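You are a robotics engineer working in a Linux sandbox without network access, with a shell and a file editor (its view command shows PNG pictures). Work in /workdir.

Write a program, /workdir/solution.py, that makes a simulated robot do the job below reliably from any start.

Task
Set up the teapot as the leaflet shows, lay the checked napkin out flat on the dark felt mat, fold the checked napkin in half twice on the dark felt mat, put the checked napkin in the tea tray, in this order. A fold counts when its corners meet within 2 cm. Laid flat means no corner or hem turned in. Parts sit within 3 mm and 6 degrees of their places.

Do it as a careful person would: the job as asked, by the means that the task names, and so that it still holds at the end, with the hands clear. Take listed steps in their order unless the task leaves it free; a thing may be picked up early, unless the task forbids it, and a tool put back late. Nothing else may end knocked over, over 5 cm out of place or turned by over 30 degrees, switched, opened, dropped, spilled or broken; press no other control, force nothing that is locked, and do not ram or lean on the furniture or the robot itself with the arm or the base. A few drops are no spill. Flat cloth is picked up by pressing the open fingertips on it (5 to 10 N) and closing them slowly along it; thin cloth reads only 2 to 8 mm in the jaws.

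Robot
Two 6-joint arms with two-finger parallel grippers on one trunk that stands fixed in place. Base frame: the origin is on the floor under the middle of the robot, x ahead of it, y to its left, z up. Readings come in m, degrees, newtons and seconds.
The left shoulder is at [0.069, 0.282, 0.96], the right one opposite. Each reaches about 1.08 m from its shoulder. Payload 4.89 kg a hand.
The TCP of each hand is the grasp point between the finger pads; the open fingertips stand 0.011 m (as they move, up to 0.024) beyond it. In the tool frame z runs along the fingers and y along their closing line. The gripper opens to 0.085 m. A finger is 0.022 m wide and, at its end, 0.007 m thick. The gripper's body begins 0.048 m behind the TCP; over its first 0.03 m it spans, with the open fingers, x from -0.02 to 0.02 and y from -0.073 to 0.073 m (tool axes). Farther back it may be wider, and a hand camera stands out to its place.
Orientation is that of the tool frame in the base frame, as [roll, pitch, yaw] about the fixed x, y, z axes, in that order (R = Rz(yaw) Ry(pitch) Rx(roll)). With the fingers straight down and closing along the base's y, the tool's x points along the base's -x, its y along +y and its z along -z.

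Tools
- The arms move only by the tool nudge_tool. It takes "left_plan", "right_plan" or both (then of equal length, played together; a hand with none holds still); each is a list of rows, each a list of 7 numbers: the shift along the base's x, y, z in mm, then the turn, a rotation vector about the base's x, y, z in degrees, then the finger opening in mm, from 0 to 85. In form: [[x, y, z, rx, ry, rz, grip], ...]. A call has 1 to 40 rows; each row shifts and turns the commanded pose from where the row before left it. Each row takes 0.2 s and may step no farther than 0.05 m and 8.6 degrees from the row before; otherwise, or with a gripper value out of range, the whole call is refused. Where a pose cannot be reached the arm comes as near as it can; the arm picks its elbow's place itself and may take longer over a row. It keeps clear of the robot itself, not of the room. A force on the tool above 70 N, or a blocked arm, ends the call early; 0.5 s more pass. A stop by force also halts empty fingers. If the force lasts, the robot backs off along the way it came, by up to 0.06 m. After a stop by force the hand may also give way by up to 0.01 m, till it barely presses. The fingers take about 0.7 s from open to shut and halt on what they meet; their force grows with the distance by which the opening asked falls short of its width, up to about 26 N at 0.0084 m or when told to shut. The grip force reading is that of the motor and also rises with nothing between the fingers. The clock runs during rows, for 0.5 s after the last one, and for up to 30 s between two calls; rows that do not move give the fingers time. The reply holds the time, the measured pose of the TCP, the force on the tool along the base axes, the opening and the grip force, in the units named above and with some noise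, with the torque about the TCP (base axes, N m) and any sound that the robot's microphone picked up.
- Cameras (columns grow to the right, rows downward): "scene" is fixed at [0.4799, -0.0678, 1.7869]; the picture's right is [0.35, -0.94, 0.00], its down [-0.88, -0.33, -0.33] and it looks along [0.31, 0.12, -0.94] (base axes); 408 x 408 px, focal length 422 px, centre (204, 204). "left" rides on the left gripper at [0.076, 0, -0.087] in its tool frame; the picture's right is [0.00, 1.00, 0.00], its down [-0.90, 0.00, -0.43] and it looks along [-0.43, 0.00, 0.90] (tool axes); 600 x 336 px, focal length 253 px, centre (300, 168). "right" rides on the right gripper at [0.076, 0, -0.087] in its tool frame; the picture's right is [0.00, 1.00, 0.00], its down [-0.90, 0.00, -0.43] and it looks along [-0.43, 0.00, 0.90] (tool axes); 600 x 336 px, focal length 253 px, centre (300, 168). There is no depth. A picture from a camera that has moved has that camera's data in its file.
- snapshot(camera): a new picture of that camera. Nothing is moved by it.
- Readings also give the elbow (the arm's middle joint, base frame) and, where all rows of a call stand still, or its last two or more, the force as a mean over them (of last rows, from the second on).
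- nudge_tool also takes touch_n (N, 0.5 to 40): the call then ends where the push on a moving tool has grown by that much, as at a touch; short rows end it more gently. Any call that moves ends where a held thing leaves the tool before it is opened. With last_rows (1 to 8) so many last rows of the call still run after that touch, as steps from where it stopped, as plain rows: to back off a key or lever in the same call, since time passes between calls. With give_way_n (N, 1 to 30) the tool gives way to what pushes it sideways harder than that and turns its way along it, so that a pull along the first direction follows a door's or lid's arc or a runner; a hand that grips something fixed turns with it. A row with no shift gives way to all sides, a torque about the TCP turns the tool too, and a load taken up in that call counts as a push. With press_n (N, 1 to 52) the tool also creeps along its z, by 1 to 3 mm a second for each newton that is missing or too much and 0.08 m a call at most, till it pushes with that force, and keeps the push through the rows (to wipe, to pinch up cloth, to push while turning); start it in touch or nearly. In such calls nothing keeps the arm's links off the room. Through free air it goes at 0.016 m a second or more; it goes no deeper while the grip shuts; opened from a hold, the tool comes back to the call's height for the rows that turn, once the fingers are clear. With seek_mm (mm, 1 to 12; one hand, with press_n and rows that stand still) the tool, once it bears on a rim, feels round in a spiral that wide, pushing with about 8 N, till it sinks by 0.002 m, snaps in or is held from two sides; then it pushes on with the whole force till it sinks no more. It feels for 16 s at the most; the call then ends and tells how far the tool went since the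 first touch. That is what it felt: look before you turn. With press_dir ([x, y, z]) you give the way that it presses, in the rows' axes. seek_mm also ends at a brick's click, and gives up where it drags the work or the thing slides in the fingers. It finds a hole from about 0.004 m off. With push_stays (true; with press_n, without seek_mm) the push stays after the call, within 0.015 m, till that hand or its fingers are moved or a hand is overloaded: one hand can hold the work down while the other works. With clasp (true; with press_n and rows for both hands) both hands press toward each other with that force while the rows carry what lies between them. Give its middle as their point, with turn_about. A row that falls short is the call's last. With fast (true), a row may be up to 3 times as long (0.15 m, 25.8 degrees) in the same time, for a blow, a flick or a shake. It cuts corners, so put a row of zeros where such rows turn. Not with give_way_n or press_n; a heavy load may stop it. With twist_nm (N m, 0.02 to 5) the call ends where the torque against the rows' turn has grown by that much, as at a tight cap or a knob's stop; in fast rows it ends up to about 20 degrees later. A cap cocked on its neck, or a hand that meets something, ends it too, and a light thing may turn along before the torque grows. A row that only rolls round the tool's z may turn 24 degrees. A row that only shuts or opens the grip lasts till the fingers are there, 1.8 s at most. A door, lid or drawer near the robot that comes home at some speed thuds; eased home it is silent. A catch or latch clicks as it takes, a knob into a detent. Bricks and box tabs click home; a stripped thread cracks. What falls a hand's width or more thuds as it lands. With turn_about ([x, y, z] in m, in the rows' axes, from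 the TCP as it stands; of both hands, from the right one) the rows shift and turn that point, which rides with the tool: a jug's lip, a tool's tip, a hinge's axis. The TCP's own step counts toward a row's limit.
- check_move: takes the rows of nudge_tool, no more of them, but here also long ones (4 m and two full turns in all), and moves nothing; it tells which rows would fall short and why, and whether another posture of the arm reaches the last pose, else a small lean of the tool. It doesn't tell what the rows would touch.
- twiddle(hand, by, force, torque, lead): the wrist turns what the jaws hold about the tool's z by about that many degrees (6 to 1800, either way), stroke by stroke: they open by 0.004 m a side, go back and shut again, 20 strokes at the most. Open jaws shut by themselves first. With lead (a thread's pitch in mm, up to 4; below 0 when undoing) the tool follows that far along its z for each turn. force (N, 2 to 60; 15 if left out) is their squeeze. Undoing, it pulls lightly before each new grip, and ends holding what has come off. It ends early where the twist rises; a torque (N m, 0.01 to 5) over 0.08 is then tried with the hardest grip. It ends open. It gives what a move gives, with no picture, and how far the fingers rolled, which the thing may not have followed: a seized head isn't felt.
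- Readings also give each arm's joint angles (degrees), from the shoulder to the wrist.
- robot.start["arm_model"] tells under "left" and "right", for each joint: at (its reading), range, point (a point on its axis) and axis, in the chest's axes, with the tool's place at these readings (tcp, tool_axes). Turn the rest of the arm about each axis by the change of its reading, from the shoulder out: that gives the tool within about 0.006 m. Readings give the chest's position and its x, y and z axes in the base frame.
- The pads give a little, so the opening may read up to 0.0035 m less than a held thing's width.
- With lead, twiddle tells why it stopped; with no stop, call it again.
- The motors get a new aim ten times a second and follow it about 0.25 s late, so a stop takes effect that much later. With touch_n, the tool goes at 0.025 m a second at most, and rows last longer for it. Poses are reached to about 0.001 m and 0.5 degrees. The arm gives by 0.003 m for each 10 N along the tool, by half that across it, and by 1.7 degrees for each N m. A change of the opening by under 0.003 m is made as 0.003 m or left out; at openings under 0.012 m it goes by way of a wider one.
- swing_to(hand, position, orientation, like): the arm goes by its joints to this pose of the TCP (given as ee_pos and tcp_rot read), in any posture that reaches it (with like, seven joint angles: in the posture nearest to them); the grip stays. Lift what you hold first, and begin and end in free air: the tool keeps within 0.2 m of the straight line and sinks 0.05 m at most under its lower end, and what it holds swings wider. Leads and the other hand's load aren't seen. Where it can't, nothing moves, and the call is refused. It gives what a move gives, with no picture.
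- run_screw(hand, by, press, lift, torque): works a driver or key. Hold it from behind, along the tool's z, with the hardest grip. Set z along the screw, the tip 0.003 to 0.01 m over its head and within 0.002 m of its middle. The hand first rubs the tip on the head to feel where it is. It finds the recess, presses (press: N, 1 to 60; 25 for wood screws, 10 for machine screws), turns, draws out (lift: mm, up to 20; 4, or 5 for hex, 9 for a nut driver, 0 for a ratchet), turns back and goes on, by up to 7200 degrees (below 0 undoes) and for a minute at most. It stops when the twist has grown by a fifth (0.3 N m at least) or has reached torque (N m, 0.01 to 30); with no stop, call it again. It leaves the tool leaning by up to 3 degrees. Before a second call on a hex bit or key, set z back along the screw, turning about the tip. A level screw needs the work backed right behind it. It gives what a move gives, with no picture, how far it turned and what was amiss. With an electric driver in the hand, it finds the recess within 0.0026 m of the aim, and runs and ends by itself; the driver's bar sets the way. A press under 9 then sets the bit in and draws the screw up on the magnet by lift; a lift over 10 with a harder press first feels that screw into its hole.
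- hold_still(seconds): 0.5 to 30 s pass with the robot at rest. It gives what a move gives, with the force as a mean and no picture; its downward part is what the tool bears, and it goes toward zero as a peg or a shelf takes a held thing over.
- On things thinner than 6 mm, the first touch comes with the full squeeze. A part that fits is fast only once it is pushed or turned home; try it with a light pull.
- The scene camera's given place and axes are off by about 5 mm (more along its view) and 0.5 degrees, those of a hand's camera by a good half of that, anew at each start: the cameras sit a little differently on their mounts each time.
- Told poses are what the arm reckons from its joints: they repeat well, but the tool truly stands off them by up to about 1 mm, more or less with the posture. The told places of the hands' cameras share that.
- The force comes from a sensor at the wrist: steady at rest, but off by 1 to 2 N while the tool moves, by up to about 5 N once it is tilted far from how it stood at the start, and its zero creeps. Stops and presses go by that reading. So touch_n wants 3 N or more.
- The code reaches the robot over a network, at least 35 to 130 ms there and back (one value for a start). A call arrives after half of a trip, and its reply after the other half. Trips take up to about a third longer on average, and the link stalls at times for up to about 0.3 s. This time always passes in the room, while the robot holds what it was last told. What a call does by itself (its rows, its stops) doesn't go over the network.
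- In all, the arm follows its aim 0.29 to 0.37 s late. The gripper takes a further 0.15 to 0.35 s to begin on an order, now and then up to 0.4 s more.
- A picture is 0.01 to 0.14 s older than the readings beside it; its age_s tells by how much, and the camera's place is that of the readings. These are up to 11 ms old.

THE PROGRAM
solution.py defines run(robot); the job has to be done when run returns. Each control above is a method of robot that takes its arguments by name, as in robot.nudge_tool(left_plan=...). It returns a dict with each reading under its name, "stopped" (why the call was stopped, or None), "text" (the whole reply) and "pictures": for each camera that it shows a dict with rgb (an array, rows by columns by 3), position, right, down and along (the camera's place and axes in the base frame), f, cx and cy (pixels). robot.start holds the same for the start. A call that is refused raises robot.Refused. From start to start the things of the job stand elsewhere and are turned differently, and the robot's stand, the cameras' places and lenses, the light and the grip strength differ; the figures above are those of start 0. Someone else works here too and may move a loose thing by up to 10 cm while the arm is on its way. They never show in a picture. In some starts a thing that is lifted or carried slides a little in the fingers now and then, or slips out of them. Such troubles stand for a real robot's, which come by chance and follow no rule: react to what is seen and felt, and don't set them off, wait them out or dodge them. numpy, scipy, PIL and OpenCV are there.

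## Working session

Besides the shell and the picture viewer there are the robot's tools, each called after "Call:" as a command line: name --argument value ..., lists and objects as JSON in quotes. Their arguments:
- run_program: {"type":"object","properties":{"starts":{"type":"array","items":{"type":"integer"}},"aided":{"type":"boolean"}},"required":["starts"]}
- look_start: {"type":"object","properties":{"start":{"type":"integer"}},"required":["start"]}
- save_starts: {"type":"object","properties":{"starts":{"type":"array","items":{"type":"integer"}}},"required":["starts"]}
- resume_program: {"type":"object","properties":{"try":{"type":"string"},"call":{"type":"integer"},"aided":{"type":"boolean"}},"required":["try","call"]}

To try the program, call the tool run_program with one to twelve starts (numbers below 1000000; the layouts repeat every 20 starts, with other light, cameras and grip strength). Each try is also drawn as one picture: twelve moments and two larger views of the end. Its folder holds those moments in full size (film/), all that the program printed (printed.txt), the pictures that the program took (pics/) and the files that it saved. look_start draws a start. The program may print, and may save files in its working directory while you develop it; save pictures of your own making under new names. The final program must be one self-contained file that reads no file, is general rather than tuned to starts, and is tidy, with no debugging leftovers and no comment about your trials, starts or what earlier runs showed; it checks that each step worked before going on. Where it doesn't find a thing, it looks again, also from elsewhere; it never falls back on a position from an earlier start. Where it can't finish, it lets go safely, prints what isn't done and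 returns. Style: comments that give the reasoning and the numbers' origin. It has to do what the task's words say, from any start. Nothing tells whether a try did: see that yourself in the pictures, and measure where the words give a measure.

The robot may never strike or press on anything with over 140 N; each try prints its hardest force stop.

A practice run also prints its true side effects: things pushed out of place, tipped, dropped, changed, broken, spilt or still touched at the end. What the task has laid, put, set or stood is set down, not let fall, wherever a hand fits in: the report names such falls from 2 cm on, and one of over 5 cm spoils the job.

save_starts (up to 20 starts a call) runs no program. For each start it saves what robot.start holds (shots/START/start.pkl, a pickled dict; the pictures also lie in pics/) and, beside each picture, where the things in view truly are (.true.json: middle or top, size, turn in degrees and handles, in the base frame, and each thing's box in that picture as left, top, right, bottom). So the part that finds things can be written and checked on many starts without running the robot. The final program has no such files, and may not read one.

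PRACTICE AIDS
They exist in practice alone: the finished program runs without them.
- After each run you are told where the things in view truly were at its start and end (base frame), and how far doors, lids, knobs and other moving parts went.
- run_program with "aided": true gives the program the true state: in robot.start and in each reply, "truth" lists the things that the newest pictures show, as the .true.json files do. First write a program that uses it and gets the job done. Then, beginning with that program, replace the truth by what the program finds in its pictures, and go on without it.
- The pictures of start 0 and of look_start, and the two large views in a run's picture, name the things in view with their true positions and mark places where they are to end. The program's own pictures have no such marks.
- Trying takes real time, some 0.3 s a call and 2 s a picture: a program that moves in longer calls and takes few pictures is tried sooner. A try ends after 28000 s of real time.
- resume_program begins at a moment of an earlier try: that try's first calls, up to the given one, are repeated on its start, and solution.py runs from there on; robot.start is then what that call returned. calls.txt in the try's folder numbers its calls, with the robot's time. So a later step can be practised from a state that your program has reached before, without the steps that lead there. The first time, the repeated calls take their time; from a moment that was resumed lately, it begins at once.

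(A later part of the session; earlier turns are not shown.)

View /workdir/v/s0.png

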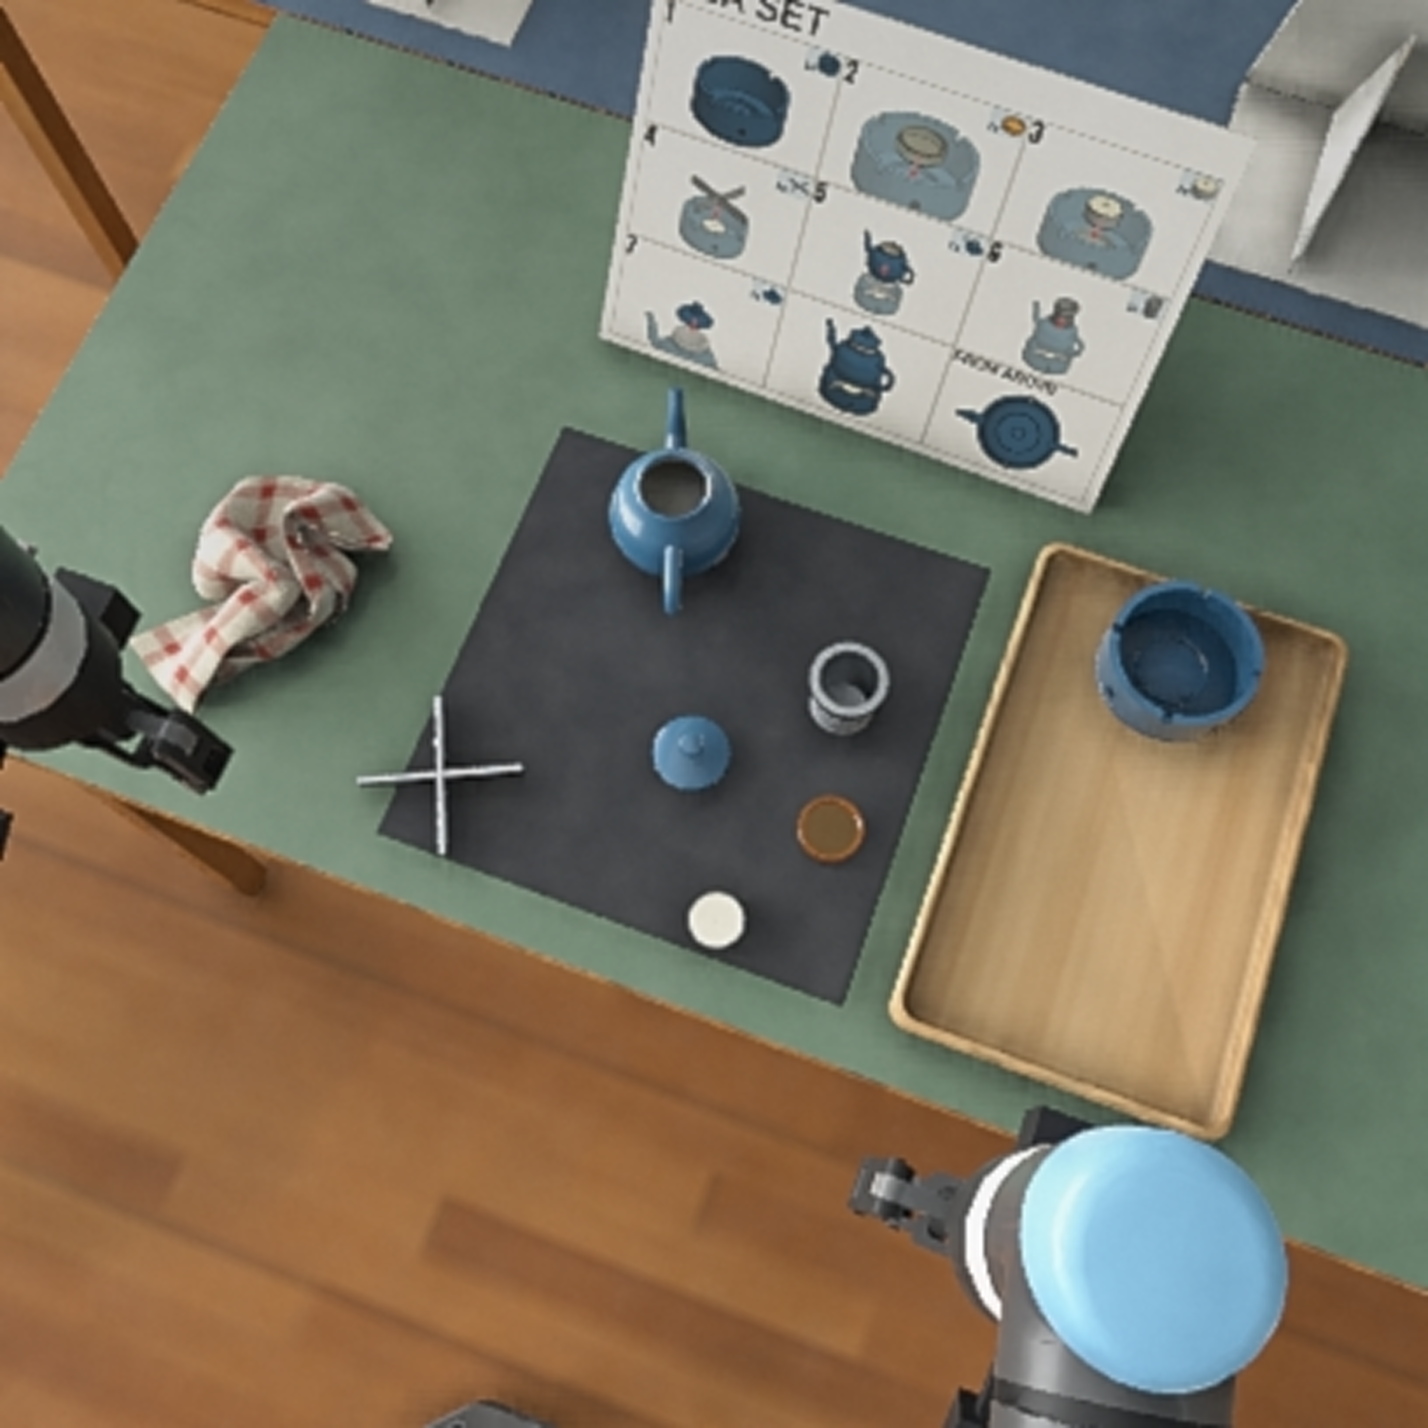

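View /workdir/v/sc0.png

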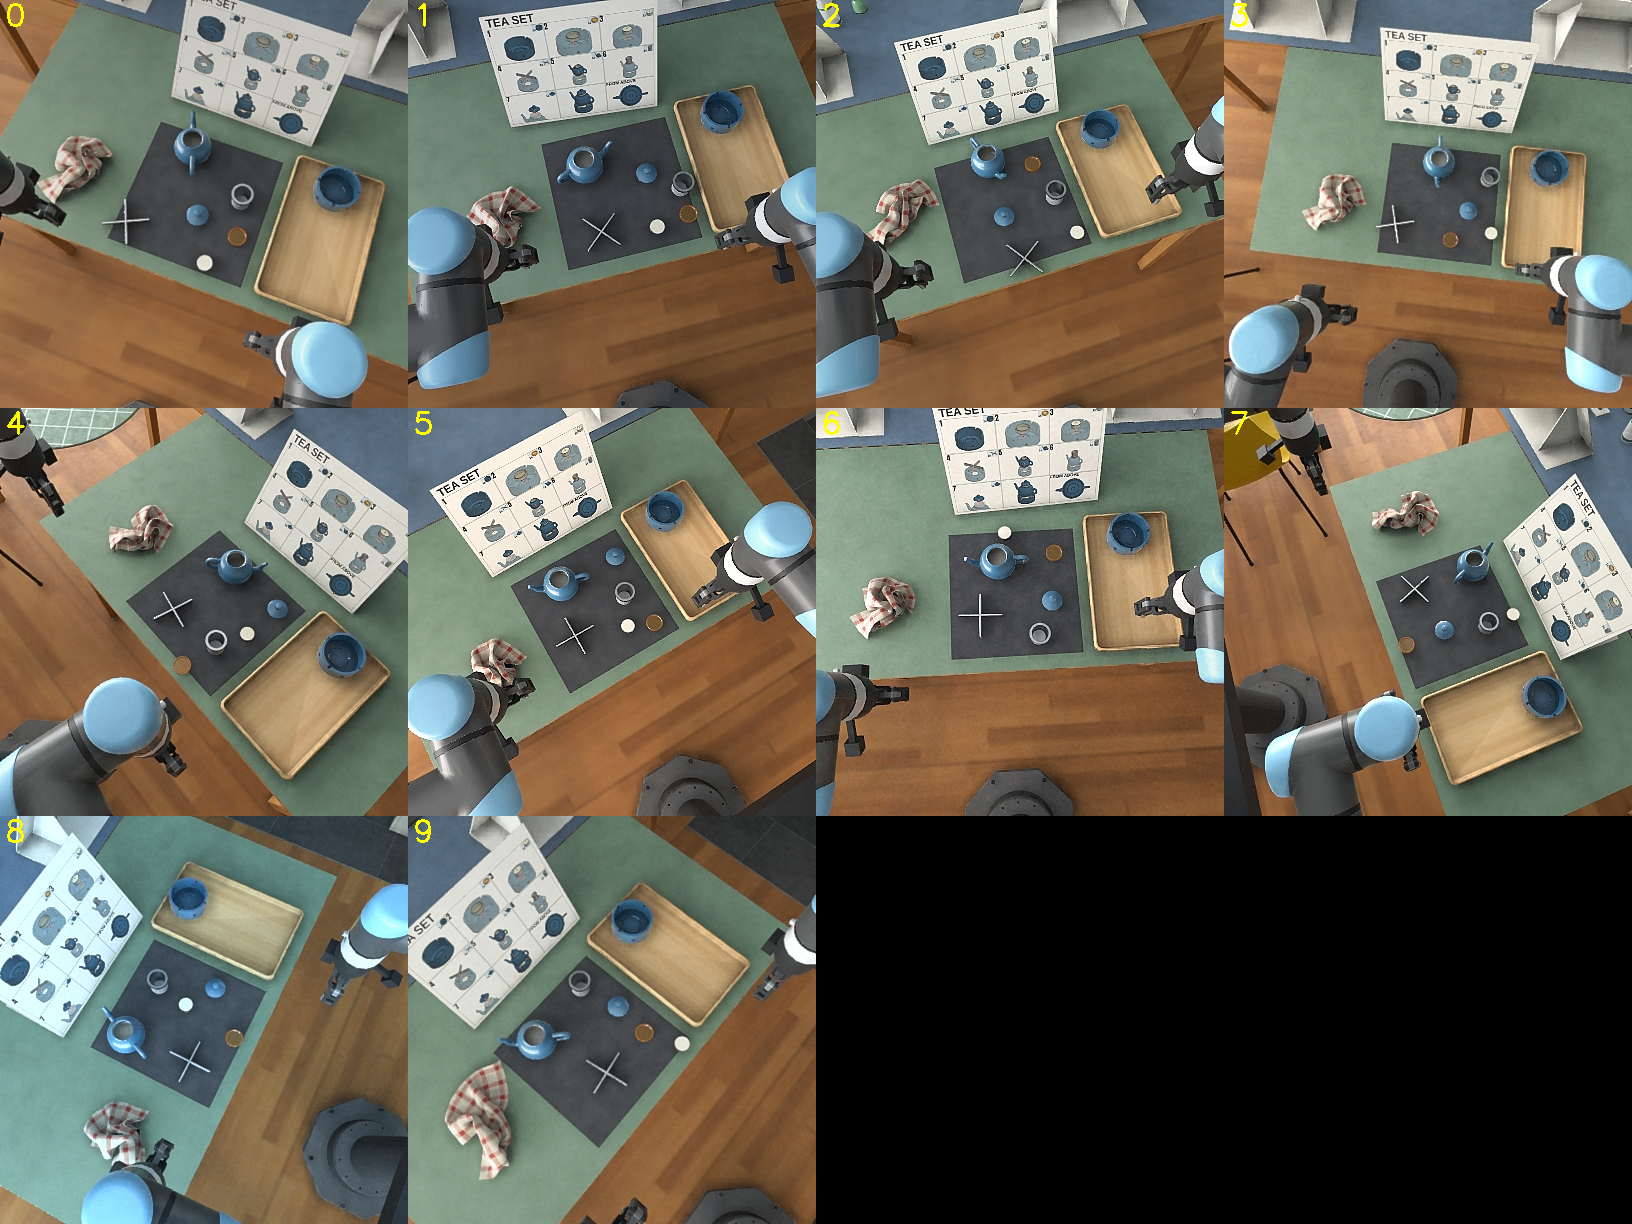

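View /workdir/v/sc1.png

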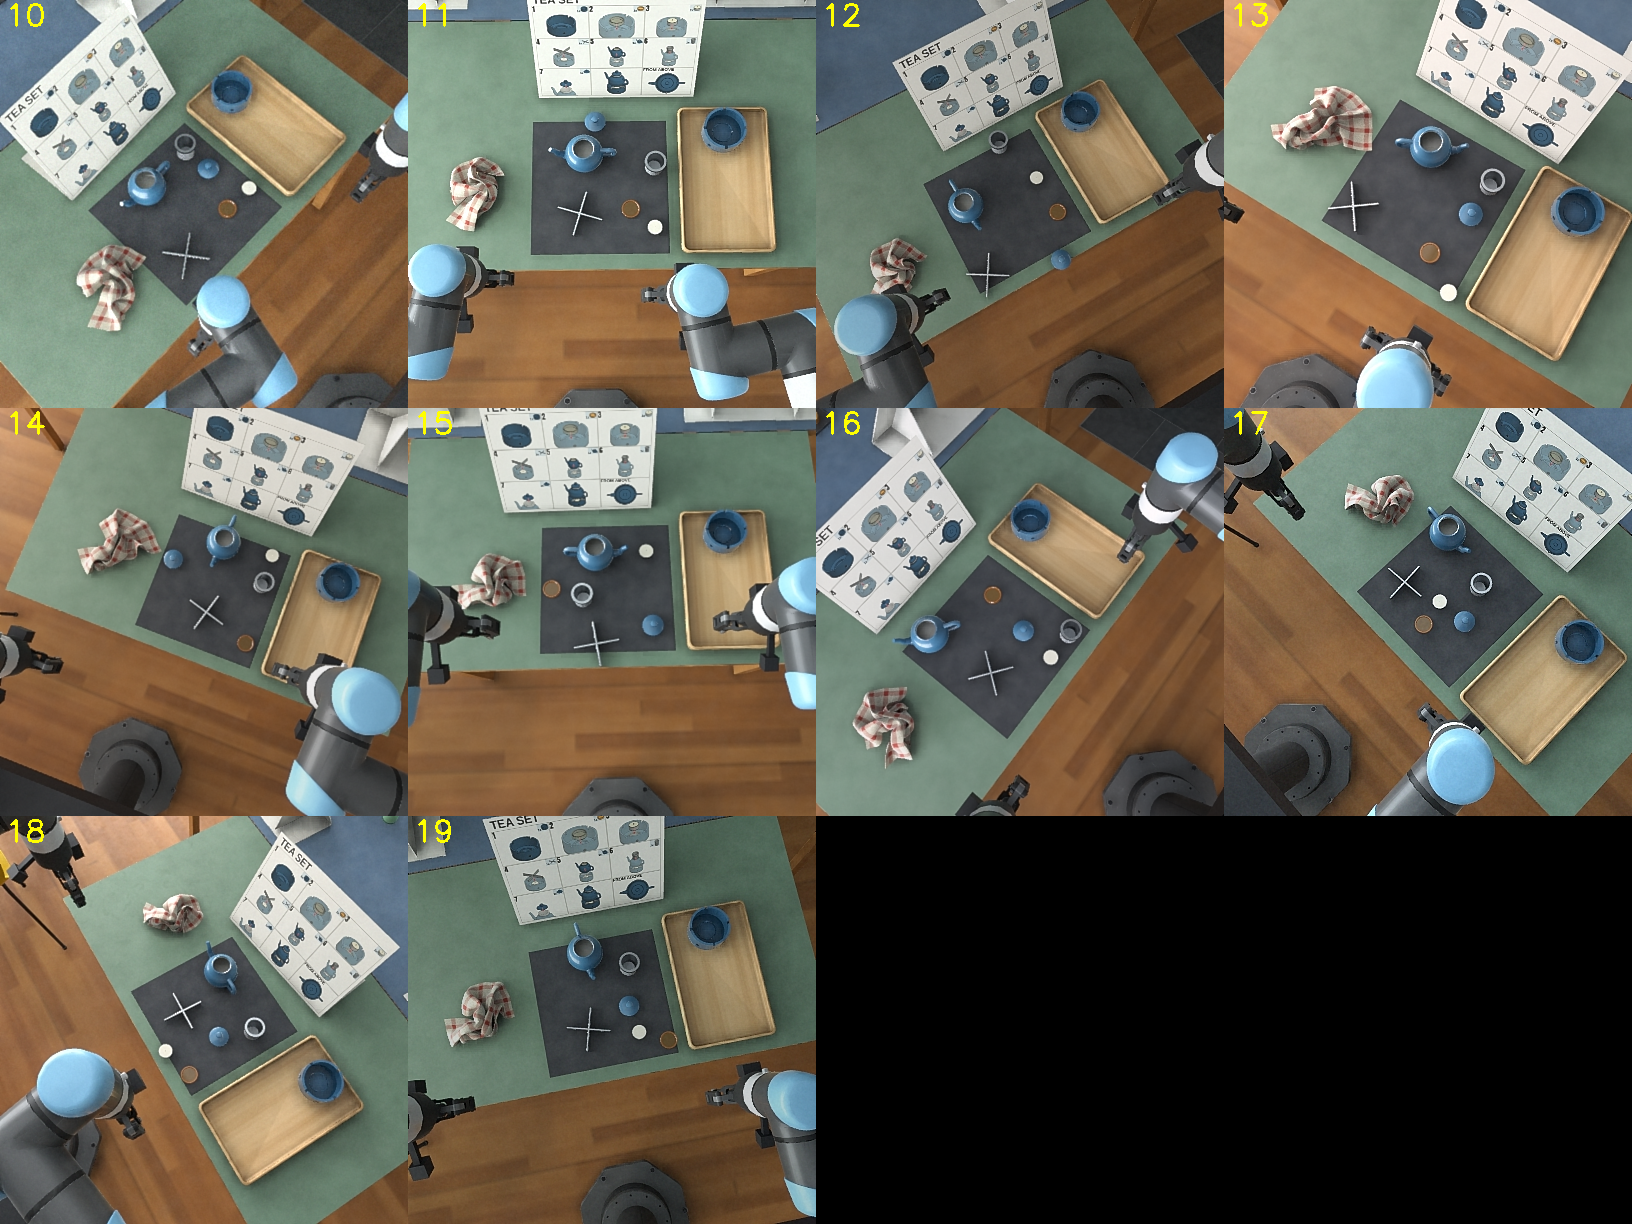

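```bash
cd /workdir; python3 -c "
import json,pickle,numpy as np
from collections import defaultdict
D=defaultdict(list)
for i in range(20):
    seen={}
    for c in ['scene','left','right']:
        for t in json.load(open(f'shots/{i}/pics/000_{c}.true.json'))['things']:
            k=t['name']+('_top' if 'top' in t else '')
            t.pop('box',None)
            seen.setdefault(k,t)
    for k,t in seen.items(): D[k].append((i,t))
for k,v in D.items():
    print(k)
    for i,t in v:
        t.pop('name'); 
        print('  ',i,*[f'{b}' for a,b in t.items()])
for i in range(20):
    s=pickle.load(open(f'shots/{i}/start.pkl','rb'))
    p=s['pictures']
    print(i,s['left_ee_pos'],s['right_ee_pos'],s['chest position'],p['scene']['position'],p['scene']['f'],p['left']['f'],p['right']['f'],p['left']['rgb'].shape)
"
```

```text
tealight glass
   0 [0.765, -0.06, 0.749] [0.047, 0.047, 0.013] -12.0 0 [0.743, 0.756]
   1 [0.716, -0.19, 0.749] [0.047, 0.047, 0.013] 104.0 0 [0.743, 0.756]
   2 [0.927, -0.132, 0.749] [0.047, 0.047, 0.013] 135.0 0 [0.743, 0.756]
   3 [0.712, -0.075, 0.749] [0.047, 0.047, 0.013] 95.0 0 [0.743, 0.756]
   4 [0.647, -0.201, 0.749] [0.047, 0.047, 0.013] -111.0 8 [0.739, 0.76]
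   5 [0.698, -0.155, 0.749] [0.047, 0.047, 0.013] 68.0 0 [0.743, 0.756]
   6 [0.933, -0.15, 0.749] [0.047, 0.047, 0.013] -108.0 0 [0.743, 0.756]
   7 [0.668, -0.081, 0.749] [0.047, 0.047, 0.013] 130.0 0 [0.743, 0.756]
   8 [0.67, -0.046, 0.749] [0.047, 0.047, 0.013] 72.0 0 [0.743, 0.756]
   9 [0.746, -0.242, 0.749] [0.047, 0.047, 0.013] 35.0 0 [0.743, 0.756]
   10 [0.746, -0.104, 0.749] [0.047, 0.047, 0.013] 79.0 0 [0.743, 0.756]
   11 [0.765, -0.11, 0.749] [0.047, 0.047, 0.013] 86.0 0 [0.743, 0.756]
   12 [0.742, -0.153, 0.749] [0.047, 0.047, 0.013] 172.0 0 [0.743, 0.756]
   13 [0.715, -0.113, 0.749] [0.047, 0.047, 0.013] 80.0 0 [0.743, 0.756]
   14 [0.713, -0.223, 0.749] [0.047, 0.047, 0.013] 45.0 0 [0.743, 0.756]
   15 [0.823, 0.168, 0.749] [0.047, 0.047, 0.013] 99.0 0 [0.743, 0.756]
   16 [0.917, -0.122, 0.749] [0.047, 0.047, 0.013] 145.0 0 [0.743, 0.756]
   17 [0.716, -0.044, 0.749] [0.047, 0.047, 0.013] 76.0 0 [0.743, 0.756]
   18 [0.673, -0.158, 0.749] [0.047, 0.047, 0.013] -154.0 0 [0.743, 0.756]
   19 [0.687, -0.189, 0.749] [0.047, 0.047, 0.013] -126.0 0 [0.743, 0.756]
tealight
   0 [0.672, -0.007, 0.751] [0.038, 0.038, 0.016] 19.0 0 [0.743, 0.759]
   1 [0.701, -0.1, 0.751] [0.038, 0.038, 0.016] 128.0 0 [0.743, 0.759]
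   2 [0.686, -0.18, 0.751] [0.038, 0.038, 0.016] -68.0 0 [0.743, 0.759]
   3 [0.748, -0.198, 0.751] [0.038, 0.038, 0.016] -11.0 0 [0.743, 0.759]
   4 [0.833, -0.253, 0.751] [0.038, 0.038, 0.016] -98.0 0 [0.743, 0.759]
   5 [0.727, -0.084, 0.751] [0.038, 0.038, 0.016] -179.0 0 [0.743, 0.759]
   6 [0.999, -0.013, 0.751] [0.038, 0.038, 0.016] 115.0 0 [0.743, 0.759]
   7 [1.001, -0.109, 0.751] [0.038, 0.038, 0.016] 118.0 0 [0.743, 0.759]
   8 [0.829, -0.07, 0.751] [0.038, 0.038, 0.016] 175.0 0 [0.743, 0.759]
   9 [0.654, -0.281, 0.751] [0.038, 0.038, 0.016] -117.0 0 [0.743, 0.759]
   10 [0.743, -0.184, 0.751] [0.038, 0.038, 0.016] -108.0 0 [0.743, 0.759]
   11 [0.715, -0.172, 0.751] [0.038, 0.038, 0.016] 4.0 0 [0.743, 0.759]
   12 [0.859, -0.149, 0.751] [0.038, 0.038, 0.016] -97.0 0 [0.743, 0.759]
   13 [0.657, -0.196, 0.751] [0.038, 0.038, 0.016] 58.0 0 [0.743, 0.759]
   14 [0.983, -0.206, 0.751] [0.038, 0.038, 0.016] -133.0 0 [0.743, 0.759]
   15 [0.924, -0.092, 0.751] [0.038, 0.038, 0.016] -139.0 0 [0.743, 0.759]
   16 [0.687, -0.081, 0.751] [0.038, 0.038, 0.016] 84.0 0 [0.743, 0.759]
   17 [0.789, -0.03, 0.751] [0.038, 0.038, 0.016] -80.0 0 [0.743, 0.759]
   18 [0.649, -0.066, 0.751] [0.038, 0.038, 0.016] 100.0 0 [0.743, 0.759]
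   19 [0.723, -0.113, 0.751] [0.038, 0.038, 0.016] 4.0 0 [0.743, 0.759]
warmer cross
   0 [0.703, 0.22, 0.75] [0.12, 0.12, 0.014] 25.0 0 [0.743, 0.757]
   1 [0.724, 0.044, 0.75] [0.12, 0.12, 0.014] -48.0 0 [0.743, 0.757]
   2 [0.661, -0.021, 0.75] [0.12, 0.12, 0.014] 125.0 0 [0.743, 0.757]
   3 [0.742, 0.103, 0.75] [0.12, 0.12, 0.014] -165.0 0 [0.743, 0.757]
   4 [0.73, -0.063, 0.75] [0.12, 0.12, 0.014] -102.0 0 [0.743, 0.757]
   5 [0.779, 0.058, 0.75] [0.12, 0.12, 0.014] -91.0 0 [0.743, 0.757]
   6 [0.765, 0.065, 0.75] [0.12, 0.12, 0.014] -92.0 0 [0.743, 0.757]
   7 [0.752, 0.076, 0.75] [0.12, 0.12, 0.014] 114.0 0 [0.743, 0.757]
   8 [0.748, 0.065, 0.75] [0.12, 0.12, 0.014] -90.0 0 [0.743, 0.757]
   9 [0.751, -0.1, 0.75] [0.12, 0.12, 0.014] 9.0 0 [0.743, 0.757]
   10 [0.735, 0.061, 0.75] [0.12, 0.12, 0.014] -54.0 0 [0.743, 0.757]
   11 [0.753, 0.022, 0.75] [0.12, 0.12, 0.014] 163.0 0 [0.743, 0.757]
   12 [0.683, 0.106, 0.75] [0.12, 0.12, 0.014] 59.0 0 [0.743, 0.757]
   13 [0.716, 0.099, 0.75] [0.12, 0.12, 0.014] -143.0 0 [0.743, 0.757]
   14 [0.757, -0.084, 0.75] [0.12, 0.12, 0.014] -16.0 0 [0.743, 0.757]
   15 [0.67, 0.049, 0.75] [0.12, 0.12, 0.014] -171.0 0 [0.743, 0.757]
   16 [0.784, 0.048, 0.75] [0.12, 0.12, 0.014] 143.0 0 [0.743, 0.757]
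   17 [0.759, 0.074, 0.75] [0.12, 0.12, 0.014] -85.0 0 [0.743, 0.757]
   18 [0.75, 0.013, 0.75] [0.12, 0.12, 0.014] 177.0 0 [0.743, 0.757]
   19 [0.757, 0.021, 0.75] [0.12, 0.12, 0.014] -15.0 0 [0.743, 0.757]
teapot
   0 [0.952, 0.131, 0.781] [0.175, 0.099, 0.076] -160.0 0 [0.743, 0.819]
   1 [0.907, 0.044, 0.781] [0.175, 0.099, 0.076] 112.0 0 [0.743, 0.819]
   2 [0.962, -0.008, 0.781] [0.175, 0.099, 0.076] 20.0 0 [0.743, 0.819]
   3 [0.949, -0.011, 0.781] [0.175, 0.099, 0.076] 2.0 0 [0.743, 0.819]
   4 [0.942, -0.09, 0.781] [0.175, 0.099, 0.076] 131.0 0 [0.743, 0.819]
   5 [0.927, 0.021, 0.781] [0.175, 0.099, 0.076] -106.0 0 [0.743, 0.819]
   6 [0.908, 0.011, 0.781] [0.175, 0.099, 0.076] -90.0 0 [0.743, 0.819]
   7 [0.948, 0.077, 0.781] [0.175, 0.099, 0.076] -155.0 0 [0.743, 0.819]
   8 [0.93, 0.078, 0.781] [0.175, 0.099, 0.076] 158.0 0 [0.743, 0.819]
   9 [0.937, -0.046, 0.781] [0.175, 0.099, 0.076] -133.0 0 [0.743, 0.819]
   10 [0.934, 0.004, 0.781] [0.175, 0.099, 0.076] -88.0 0 [0.743, 0.819]
   11 [0.908, 0.012, 0.781] [0.175, 0.099, 0.076] -90.0 0 [0.743, 0.819]
   12 [0.88, 0.068, 0.781] [0.175, 0.099, 0.076] 3.0 0 [0.743, 0.819]
   13 [0.931, 0.011, 0.781] [0.175, 0.099, 0.076] 115.0 0 [0.743, 0.819]
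   14 [0.962, -0.059, 0.781] [0.175, 0.099, 0.076] -4.0 0 [0.743, 0.819]
   15 [0.916, 0.046, 0.781] [0.175, 0.099, 0.076] 89.0 0 [0.743, 0.819]
   16 [0.973, 0.07, 0.781] [0.175, 0.099, 0.076] -123.0 0 [0.743, 0.819]
   17 [0.935, 0.087, 0.781] [0.175, 0.099, 0.076] 85.0 0 [0.743, 0.819]
   18 [0.907, 0.058, 0.781] [0.175, 0.099, 0.076] -93.0 0 [0.743, 0.819]
   19 [0.964, -0.008, 0.781] [0.175, 0.099, 0.076] 7.0 0 [0.743, 0.819]
tea infuser
   0 [0.86, -0.037, 0.773] [0.055, 0.055, 0.06] 97.0 0 [0.743, 0.803]
   1 [0.791, -0.19, 0.773] [0.055, 0.055, 0.06] -86.0 0 [0.743, 0.803]
   2 [0.807, -0.158, 0.773] [0.055, 0.055, 0.06] 4.0 0 [0.743, 0.803]
   3 [0.919, -0.175, 0.773] [0.055, 0.055, 0.06] 117.0 0 [0.743, 0.803]
   4 [0.747, -0.221, 0.773] [0.055, 0.055, 0.06] 59.0 0 [0.743, 0.803]
   5 [0.808, -0.121, 0.773] [0.055, 0.055, 0.06] -174.0 0 [0.743, 0.803]
   6 [0.698, -0.092, 0.773] [0.055, 0.055, 0.06] 26.0 0 [0.743, 0.803]
   7 [0.911, -0.114, 0.773] [0.055, 0.055, 0.06] -136.0 0 [0.743, 0.803]
   8 [0.922, -0.088, 0.773] [0.055, 0.055, 0.06] -173.0 0 [0.743, 0.803]
   9 [0.953, -0.228, 0.773] [0.055, 0.055, 0.06] 27.0 0 [0.743, 0.803]
   10 [0.939, -0.146, 0.773] [0.055, 0.055, 0.06] -177.0 0 [0.743, 0.803]
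   11 [0.878, -0.174, 0.773] [0.055, 0.055, 0.06] 168.0 0 [0.743, 0.803]
   12 [1.001, -0.102, 0.773] [0.055, 0.055, 0.06] 61.0 0 [0.743, 0.803]
   13 [0.927, -0.154, 0.773] [0.055, 0.055, 0.06] 3.0 0 [0.743, 0.803]
   14 [0.891, -0.208, 0.773] [0.055, 0.055, 0.06] 111.0 0 [0.743, 0.803]
   15 [0.794, 0.083, 0.773] [0.055, 0.055, 0.06] 12.0 0 [0.743, 0.803]
   16 [0.686, -0.163, 0.773] [0.055, 0.055, 0.06] -25.0 0 [0.743, 0.803]
   17 [0.893, -0.076, 0.773] [0.055, 0.055, 0.06] 134.0 0 [0.743, 0.803]
   18 [0.892, -0.144, 0.773] [0.055, 0.055, 0.06] -95.0 0 [0.743, 0.803]
   19 [0.908, -0.121, 0.773] [0.055, 0.055, 0.06] -179.0 0 [0.743, 0.803]
teapot lid
   0 [0.784, 0.054, 0.759] [0.056, 0.056, 0.033] -47.0 0 [0.743, 0.776]
   1 [0.853, -0.113, 0.759] [0.056, 0.056, 0.033] 176.0 0 [0.743, 0.776]
   2 [0.793, -0.004, 0.759] [0.056, 0.056, 0.033] -169.0 0 [0.743, 0.776]
   3 [0.811, -0.122, 0.759] [0.056, 0.056, 0.033] -95.0 0 [0.743, 0.776]
   4 [0.948, -0.255, 0.759] [0.056, 0.056, 0.033] 104.0 0 [0.743, 0.776]
   5 [0.928, -0.162, 0.759] [0.056, 0.056, 0.033] -149.0 0 [0.743, 0.776]
   6 [0.795, -0.135, 0.759] [0.056, 0.056, 0.033] -32.0 0 [0.743, 0.776]
   7 [0.789, -0.079, 0.759] [0.056, 0.056, 0.033] 61.0 0 [0.743, 0.776]
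   8 [0.779, -0.152, 0.759] [0.056, 0.056, 0.033] -84.0 0 [0.743, 0.776]
   9 [0.844, -0.253, 0.759] [0.056, 0.056, 0.033] -165.0 0 [0.743, 0.776]
   10 [0.861, -0.152, 0.759] [0.056, 0.056, 0.033] -76.0 0 [0.743, 0.776]
   11 [1.004, -0.019, 0.759] [0.056, 0.056, 0.033] 92.0 0 [0.743, 0.776]
   12 [0.621, -0.093, 0.756] [0.056, 0.056, 0.033] 93.0 0 [0.74, 0.773]
   13 [0.842, -0.15, 0.759] [0.056, 0.056, 0.033] 177.0 0 [0.743, 0.776]
   14 [0.87, 0.064, 0.759] [0.056, 0.056, 0.033] -111.0 0 [0.743, 0.776]
   15 [0.716, -0.102, 0.759] [0.056, 0.056, 0.033] -150.0 0 [0.743, 0.776]
   16 [0.788, -0.095, 0.759] [0.056, 0.056, 0.033] -117.0 0 [0.743, 0.776]
   17 [0.799, -0.114, 0.759] [0.056, 0.056, 0.033] 10.0 0 [0.743, 0.776]
   18 [0.801, -0.107, 0.759] [0.056, 0.056, 0.033] 4.0 0 [0.743, 0.776]
   19 [0.8, -0.101, 0.759] [0.056, 0.056, 0.033] 5.0 0 [0.743, 0.776]
checked napkin
   0 [0.793, 0.402, 0.757] [[0.844, 0.32, 0.784], [0.89, 0.434, 0.743], [0.72, 0.49, 0.741], [0.683, 0.416, 0.743]] 0.794 [[0.72, 0.49, 0.741], [0.764, 0.375, 0.743], [0.844, 0.32, 0.784], [0.82, 0.459, 0.741]] 0.3
   1 [0.797, 0.299, 0.758] [[0.828, 0.185, 0.741], [0.902, 0.25, 0.754], [0.843, 0.395, 0.741], [0.708, 0.347, 0.741]] 0.807 [[0.742, 0.395, 0.757], [0.775, 0.283, 0.741], [0.828, 0.185, 0.741], [0.843, 0.395, 0.741]] 0.33
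   2 [0.885, 0.279, 0.758] [[0.888, 0.16, 0.741], [0.978, 0.199, 0.753], [0.853, 0.394, 0.741], [0.792, 0.341, 0.741]] 0.796 [[0.853, 0.394, 0.741], [0.839, 0.276, 0.743], [0.888, 0.16, 0.741], [0.915, 0.322, 0.741]] 0.32
   3 [0.782, 0.302, 0.757] [[0.795, 0.205, 0.741], [0.883, 0.276, 0.741], [0.75, 0.406, 0.741], [0.694, 0.348, 0.741]] 0.8 [[0.75, 0.406, 0.741], [0.749, 0.27, 0.743], [0.795, 0.205, 0.741], [0.832, 0.363, 0.741]] 0.3
   4 [0.815, 0.193, 0.757] [[0.909, 0.151, 0.748], [0.916, 0.251, 0.745], [0.764, 0.285, 0.743], [0.718, 0.214, 0.743]] 0.791 [[0.764, 0.285, 0.743], [0.777, 0.164, 0.743], [0.816, 0.112, 0.743], [0.869, 0.241, 0.741]] 0.3
   5 [0.785, 0.303, 0.759] [[0.798, 0.203, 0.741], [0.894, 0.267, 0.743], [0.717, 0.389, 0.766], [0.695, 0.352, 0.744]] 0.797 [[0.717, 0.389, 0.766], [0.751, 0.278, 0.743], [0.798, 0.203, 0.741], [0.827, 0.344, 0.742]] 0.28
   6 [0.803, 0.327, 0.759] [[0.78, 0.251, 0.756], [0.889, 0.312, 0.741], [0.783, 0.429, 0.741], [0.718, 0.377, 0.744]] 0.8 [[0.783, 0.429, 0.741], [0.772, 0.307, 0.743], [0.78, 0.251, 0.756], [0.863, 0.396, 0.741]] 0.27
   7 [0.816, 0.335, 0.758] [[0.846, 0.247, 0.741], [0.918, 0.392, 0.745], [0.718, 0.397, 0.741], [0.703, 0.334, 0.748]] 0.794 [[0.718, 0.397, 0.741], [0.789, 0.305, 0.743], [0.846, 0.247, 0.741], [0.857, 0.427, 0.741]] 0.32
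   8 [0.805, 0.324, 0.759] [[0.784, 0.226, 0.741], [0.907, 0.292, 0.742], [0.777, 0.434, 0.741], [0.724, 0.382, 0.741]] 0.797 [[0.777, 0.434, 0.741], [0.749, 0.311, 0.742], [0.784, 0.226, 0.741], [0.874, 0.367, 0.741]] 0.3
   9 [0.889, 0.186, 0.757] [[0.978, 0.052, 0.748], [1.006, 0.168, 0.75], [0.815, 0.287, 0.741], [0.784, 0.219, 0.741]] 0.799 [[0.815, 0.287, 0.741], [0.854, 0.181, 0.743], [0.978, 0.052, 0.748], [0.906, 0.233, 0.741]] 0.38
   10 [0.814, 0.241, 0.758] [[0.807, 0.132, 0.745], [0.905, 0.191, 0.741], [0.786, 0.351, 0.741], [0.721, 0.3, 0.749]] 0.799 [[0.786, 0.351, 0.741], [0.784, 0.232, 0.743], [0.807, 0.132, 0.745], [0.854, 0.306, 0.741]] 0.32
   11 [0.811, 0.293, 0.758] [[0.853, 0.218, 0.77], [0.895, 0.336, 0.742], [0.741, 0.373, 0.741], [0.711, 0.297, 0.741]] 0.797 [[0.741, 0.373, 0.741], [0.78, 0.262, 0.743], [0.853, 0.218, 0.77], [0.821, 0.366, 0.741]] 0.28
   12 [0.809, 0.329, 0.76] [[0.813, 0.231, 0.741], [0.901, 0.293, 0.746], [0.788, 0.431, 0.741], [0.733, 0.387, 0.741]] 0.802 [[0.788, 0.431, 0.741], [0.756, 0.305, 0.743], [0.813, 0.231, 0.741], [0.85, 0.375, 0.741]] 0.27
   13 [0.847, 0.278, 0.756] [[0.857, 0.138, 0.745], [0.96, 0.242, 0.742], [0.785, 0.392, 0.741], [0.759, 0.351, 0.742]] 0.796 [[0.785, 0.392, 0.741], [0.798, 0.27, 0.743], [0.857, 0.138, 0.745], [0.923, 0.351, 0.741]] 0.38
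   14 [0.844, 0.24, 0.755] [[0.883, 0.107, 0.741], [0.957, 0.23, 0.741], [0.798, 0.345, 0.741], [0.738, 0.285, 0.746]] 0.794 [[0.798, 0.345, 0.741], [0.814, 0.223, 0.741], [0.883, 0.107, 0.741], [0.896, 0.313, 0.741]] 0.36
   15 [0.833, 0.335, 0.758] [[0.809, 0.24, 0.741], [0.923, 0.302, 0.741], [0.843, 0.445, 0.741], [0.776, 0.413, 0.741]] 0.803 [[0.843, 0.445, 0.741], [0.804, 0.326, 0.743], [0.809, 0.24, 0.741], [0.897, 0.381, 0.741]] 0.3
   16 [0.897, 0.302, 0.761] [[0.935, 0.21, 0.741], [1.0, 0.299, 0.746], [0.834, 0.384, 0.764], [0.803, 0.331, 0.745]] 0.8 [[0.834, 0.384, 0.764], [0.878, 0.276, 0.743], [0.935, 0.21, 0.741], [0.908, 0.385, 0.741]] 0.27
   17 [0.867, 0.291, 0.757] [[0.849, 0.213, 0.741], [0.968, 0.28, 0.744], [0.846, 0.403, 0.741], [0.785, 0.349, 0.741]] 0.797 [[0.846, 0.403, 0.741], [0.838, 0.269, 0.741], [0.849, 0.213, 0.741], [0.922, 0.352, 0.741]] 0.29
   18 [0.878, 0.301, 0.761] [[0.951, 0.245, 0.745], [0.974, 0.334, 0.752], [0.836, 0.397, 0.741], [0.791, 0.337, 0.741]] 0.803 [[0.836, 0.397, 0.741], [0.838, 0.275, 0.743], [0.878, 0.229, 0.763], [0.928, 0.349, 0.741]] 0.26
   19 [0.844, 0.31, 0.759] [[0.833, 0.217, 0.741], [0.93, 0.232, 0.749], [0.864, 0.411, 0.741], [0.782, 0.398, 0.745]] 0.799 [[0.864, 0.411, 0.741], [0.805, 0.308, 0.741], [0.833, 0.217, 0.741], [0.89, 0.34, 0.741]] 0.3
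dark felt mat_top
   0 [0.828, 0.07, 0.743] [0.36, 0.36] 180.0
   1 [0.828, -0.03, 0.743] [0.36, 0.36] 180.0
   2 [0.828, -0.03, 0.743] [0.36, 0.36] 180.0
   3 [0.828, -0.03, 0.743] [0.36, 0.36] 180.0
   4 [0.828, -0.13, 0.743] [0.36, 0.36] -180.0
   5 [0.828, -0.03, 0.743] [0.36, 0.36] 180.0
   6 [0.828, -0.03, 0.743] [0.36, 0.36] 180.0
   7 [0.828, -0.03, 0.743] [0.36, 0.36] 180.0
   8 [0.828, -0.03, 0.743] [0.36, 0.36] 180.0
   9 [0.828, -0.13, 0.743] [0.36, 0.36] -180.0
   10 [0.828, -0.03, 0.743] [0.36, 0.36] 180.0
   11 [0.828, -0.03, 0.743] [0.36, 0.36] -180.0
   12 [0.828, -0.03, 0.743] [0.36, 0.36] 180.0
   13 [0.828, -0.03, 0.743] [0.36, 0.36] 180.0
   14 [0.828, -0.08, 0.743] [0.36, 0.36] 180.0
   15 [0.828, 0.02, 0.743] [0.36, 0.36] 180.0
   16 [0.828, -0.03, 0.743] [0.36, 0.36] 180.0
   17 [0.828, -0.03, 0.743] [0.36, 0.36] 180.0
   18 [0.828, -0.03, 0.743] [0.36, 0.36] -180.0
   19 [0.828, -0.03, 0.743] [0.36, 0.36] 180.0
tea tray_top
   0 [0.843, -0.26, 0.746] [0.372, 0.222] 180.0
   1 [0.843, -0.36, 0.746] [0.372, 0.222] 180.0
   2 [0.843, -0.36, 0.746] [0.372, 0.222] 180.0
   3 [0.843, -0.36, 0.746] [0.372, 0.222] 180.0
   4 [0.843, -0.46, 0.746] [0.372, 0.222] -180.0
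   5 [0.843, -0.36, 0.746] [0.372, 0.222] 180.0
   6 [0.843, -0.36, 0.746] [0.372, 0.222] 180.0
   7 [0.843, -0.36, 0.746] [0.372, 0.222] 180.0
   8 [0.843, -0.36, 0.746] [0.372, 0.222] 180.0
   9 [0.843, -0.46, 0.746] [0.372, 0.222] -180.0
   10 [0.843, -0.36, 0.746] [0.372, 0.222] 180.0
   11 [0.843, -0.36, 0.746] [0.372, 0.222] -180.0
   12 [0.843, -0.36, 0.746] [0.372, 0.222] 180.0
   13 [0.843, -0.36, 0.746] [0.372, 0.222] 180.0
   14 [0.843, -0.41, 0.746] [0.372, 0.222] 180.0
   15 [0.843, -0.31, 0.746] [0.372, 0.222] 180.0
   16 [0.843, -0.36, 0.746] [0.372, 0.222] 180.0
   17 [0.843, -0.36, 0.746] [0.372, 0.222] 180.0
   18 [0.843, -0.36, 0.746] [0.372, 0.222] -180.0
   19 [0.843, -0.36, 0.746] [0.372, 0.222] 180.0
tea tray
   0 [0.843, -0.26, 0.752] [0.24, 0.39, 0.024] -90.0 0 [0.74, 0.764]
   1 [0.843, -0.36, 0.752] [0.24, 0.39, 0.024] -90.0 0 [0.74, 0.764]
   2 [0.843, -0.36, 0.752] [0.24, 0.39, 0.024] -90.0 0 [0.74, 0.764]
   3 [0.843, -0.36, 0.752] [0.24, 0.39, 0.024] -90.0 0 [0.74, 0.764]
   5 [0.843, -0.36, 0.752] [0.24, 0.39, 0.024] -90.0 0 [0.74, 0.764]
   6 [0.843, -0.36, 0.752] [0.24, 0.39, 0.024] -90.0 0 [0.74, 0.764]
   7 [0.843, -0.36, 0.752] [0.24, 0.39, 0.024] -90.0 0 [0.74, 0.764]
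   8 [0.843, -0.36, 0.752] [0.24, 0.39, 0.024] -90.0 0 [0.74, 0.764]
   9 [0.843, -0.46, 0.752] [0.24, 0.39, 0.024] -90.0 0 [0.74, 0.764]
   12 [0.843, -0.36, 0.752] [0.24, 0.39, 0.024] -90.0 0 [0.74, 0.764]
   14 [0.843, -0.41, 0.752] [0.24, 0.39, 0.024] -90.0 0 [0.74, 0.764]
   15 [0.843, -0.31, 0.752] [0.24, 0.39, 0.024] -90.0 0 [0.74, 0.764]
   16 [0.843, -0.36, 0.752] [0.24, 0.39, 0.024] -90.0 0 [0.74, 0.764]
   17 [0.843, -0.36, 0.752] [0.24, 0.39, 0.024] -90.0 0 [0.74, 0.764]
   19 [0.843, -0.36, 0.752] [0.24, 0.39, 0.024] -90.0 0 [0.74, 0.764]
tea warmer
   2 [0.971, -0.36, 0.768] [0.112, 0.112, 0.044] -90.0 0 [0.746, 0.79]
   3 [0.971, -0.36, 0.768] [0.112, 0.112, 0.044] -90.0 0 [0.746, 0.79]
   6 [0.971, -0.36, 0.768] [0.112, 0.112, 0.044] -90.0 0 [0.746, 0.79]
   15 [0.971, -0.31, 0.768] [0.112, 0.112, 0.044] -90.0 0 [0.746, 0.79]
   16 [0.971, -0.36, 0.768] [0.112, 0.112, 0.044] -90.0 0 [0.746, 0.79]
0 [0.6035, 0.3219, 1.0012] [0.5226, -0.2029, 1.0255] [-0.0001, -0.0, 0.9601] [ 0.4799 -0.0678  1.7869] 422.1 253.0 253.0 (336, 600, 3)
1 [0.635, 0.2417, 1.0663] [0.5878, -0.2185, 1.025] [-0.0, -0.0, 0.9601] [0.5036 0.0724 1.7982] 410.4 253.0 253.0 (336, 600, 3)
2 [0.5982, 0.2427, 1.0558] [0.6313, -0.3365, 1.0264] [-0.0001, 0.0001, 0.96] [0.4087 0.0695 1.7612] 387.1 253.0 253.0 (336, 600, 3)
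3 [0.5267, 0.1906, 1.0886] [0.6505, -0.2734, 1.0379] [-0.0001, -0.0002, 0.9602] [ 0.6585 -0.0062  1.8318] 344.3 253.0 253.0 (336, 600, 3)
4 [0.6236, 0.1923, 1.0797] [0.4905, -0.3408, 1.0646] [0.0001, -0.0001, 0.9602] [ 0.5116 -0.444   1.7605] 393.6 253.0 253.0 (336, 600, 3)
5 [0.6702, 0.2472, 1.0726] [0.6471, -0.2392, 1.071] [-0.0001, 0.0, 0.9599] [0.566  0.0737 1.8142] 383.5 253.0 253.0 (336, 600, 3)
6 [0.5604, 0.2487, 1.0288] [0.7036, -0.3481, 0.9922] [-0.0, 0.0, 0.96] [ 0.5514 -0.0314  1.8141] 395.4 253.0 253.0 (336, 600, 3)
7 [0.6028, 0.2988, 1.0844] [0.5941, -0.3092, 1.0421] [-0.0, 0.0, 0.9601] [ 0.6406 -0.3348  1.7866] 360.1 253.0 253.0 (336, 600, 3)
8 [0.681, 0.3214, 1.0431] [0.5239, -0.1985, 0.998] [-0.0001, 0.0001, 0.9601] [0.6342 0.2071 1.7924] 395.6 253.0 253.0 (336, 600, 3)
9 [0.5447, 0.1321, 1.088] [0.5949, -0.4237, 1.0281] [0.0, 0.0001, 0.96] [0.6364 0.0278 1.8099] 420.9 253.0 253.0 (336, 600, 3)
10 [0.5358, 0.1644, 1.011] [0.5041, -0.2439, 1.0922] [-0.0001, -0.0, 0.9599] [0.4525 0.2972 2.1008] 551.6 253.0 253.0 (336, 600, 3)
11 [0.5625, 0.2009, 1.0787] [0.5291, -0.1844, 1.078] [-0.0001, 0.0001, 0.96] [ 0.4961 -0.048   2.1643] 553.5 253.0 253.0 (336, 600, 3)
12 [0.6679, 0.2453, 1.0201] [0.6253, -0.3257, 1.0985] [0.0, -0.0002, 0.9601] [0.6062 0.0436 1.8246] 384.0 253.0 253.0 (336, 600, 3)
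13 [0.5783, 0.2494, 1.0259] [0.5312, -0.178, 1.0517] [0.0, -0.0001, 0.9599] [ 0.6354 -0.1607  1.8247] 455.5 253.0 253.0 (336, 600, 3)
14 [0.5184, 0.214, 1.0375] [0.6676, -0.32, 1.0924] [-0.0001, 0.0, 0.9599] [ 0.6567 -0.1076  1.8325] 369.8 253.0 253.0 (336, 600, 3)
15 [0.641, 0.2742, 1.09] [0.6531, -0.2553, 1.0247] [0.0002, 0.0001, 0.96] [0.5049 0.014  1.8122] 407.6 253.0 253.0 (336, 600, 3)
16 [0.5827, 0.2436, 1.0706] [0.6778, -0.3419, 1.0176] [-0.0001, -0.0001, 0.9601] [0.6249 0.1214 1.809 ] 404.7 253.0 253.0 (336, 600, 3)
17 [0.6602, 0.2895, 1.0803] [0.5811, -0.2598, 1.0636] [0.0, 0.0001, 0.9601] [ 0.622  -0.1692  1.8182] 407.0 253.0 253.0 (336, 600, 3)
18 [0.6435, 0.2969, 1.0721] [0.5298, -0.1832, 1.0894] [0.0, 0.0001, 0.96] [ 0.6219 -0.295   1.7964] 374.2 253.0 253.0 (336, 600, 3)
19 [0.6237, 0.2964, 1.0962] [0.5465, -0.2625, 1.009] [0.0001, 0.0001, 0.96] [ 0.6327 -0.0135  1.8275] 392.6 253.0 253.0 (336, 600, 3)
```

```bash
mkdir -p /workdir/dev && cd /workdir/dev && cat > base0.py <<'EOF'
import numpy as np, cv2, pickle, time
from scipy.spatial.transform import Rotation as Rot
DOWN = np.diag([-1.0, 1.0, -1.0])
def tool(yaw=0, lean=0, roll=0):
    return Rot.from_euler('z', yaw, degrees=True).as_matrix() @ Rot.from_euler('y', -lean, degrees=True).as_matrix() @ DOWN @ Rot.from_euler('z', roll, degrees=True).as_matrix()
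class R:
    def __init__(s, robot):
        s.r = robot; s.last = robot.start
        s.p = {h: np.array(robot.start[h+'_ee_pos']) for h in ('left','right')}
        s.R = {h: Rot.from_euler('xyz', robot.start[h+'_tcp_rot'], degrees=True).as_matrix() for h in ('left','right')}
        s.g = {h: 85 for h in ('left','right')}
        s.n = 0
    def rows(s, h, p=None, R=None, g=None, step=0.045, n=1):
        p = s.p[h] if p is None else np.array(p, float); R = s.R[h] if R is None else R
        g = s.g[h] if g is None else g
        d = p - s.p[h]; w = Rot.from_matrix(R @ s.R[h].T).as_rotvec(degrees=True)
        n = int(max(n, np.ceil(np.linalg.norm(d)/step), np.ceil(np.linalg.norm(w)/8)))
        s.p[h], s.R[h], s.g[h] = p, R, g
        return [[*(d*1000/n), *(w/n), g]]*n
    def go(s, h, p=None, R=None, g=None, step=0.045, n=1, **kw):
        rows = [[float(x) for x in r] for r in s.rows(h, p, R, g, step, n)]
        for i in range(0, len(rows), 40):
            t=time.time()
            s.last = s.r.nudge_tool(**{h+'_plan': rows[i:i+40]}, **kw)
        L=s.last
        print('go', h, np.round(s.p[h],4), L[h+'_ee_pos'], L[h+'_tcp_rot'], L[h+'_contact_force'], L[h+'_grip_width'], L['stopped'], list(L.get('pictures',{})), 't', L['time_s'], 'real %.1f'%(time.time()-t))
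        return L
    def snap(s, cam, name):
        t=time.time()
        r = s.r.snapshot(camera=cam)
        pickle.dump(r, open(f'{name}.pkl','wb'))
        print('snap',name,'real %.1f'%(time.time()-t))
        return r
EOF
cat > e1.py <<'EOF'
def run(robot):
    import os
    print(os.getcwd(), os.listdir('.'), [a for a in dir(robot) if not a.startswith('_')])
    b = R(robot)
    L=b.go('left', (0.85, 0.1, 1.0), tool(0, 30))
    print(L['text']); print(L.keys())
    b.snap('left','l1')
    b.go('left', (1.0, 0.08, 0.93), tool(0, 45))
    b.snap('left','l2')
    b.go('left', (1.03, 0.18, 0.93), tool(0, 45))
    b.snap('left','l3')
    b.go('left', (1.03, 0.0, 0.93), tool(0, 45))
    b.snap('left','l4')
    b.go('left', (0.8, 0.4, 0.95), tool(0, 0))
    b.snap('left','l5')
    b.go('left', (0.8, 0.4, 0.85), tool(0, 0))
    b.snap('left','l6')
    b.go('right', (0.9, -0.26, 0.9), tool(0, 0))
    b.snap('right','r1')
    b.go('right', (0.96, -0.26, 0.83), tool(0, 10))
    b.snap('right','r2')
    b.go('right', (0.9, -0.26, 0.9), tool(0, 0))
    b.go('right', (0.8, -0.03, 0.88), tool(0, 0))
    b.snap('right','r3')
    b.go('right', (0.88, 0.1, 0.87), tool(0, 20))
    b.snap('right','r4')
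    c = robot.check_move(right_plan=[[200,0,0,0,0,0,85]])
    print(c)
EOF
cat base0.py e1.py > ../solution.py
```

```text
(no output)
```

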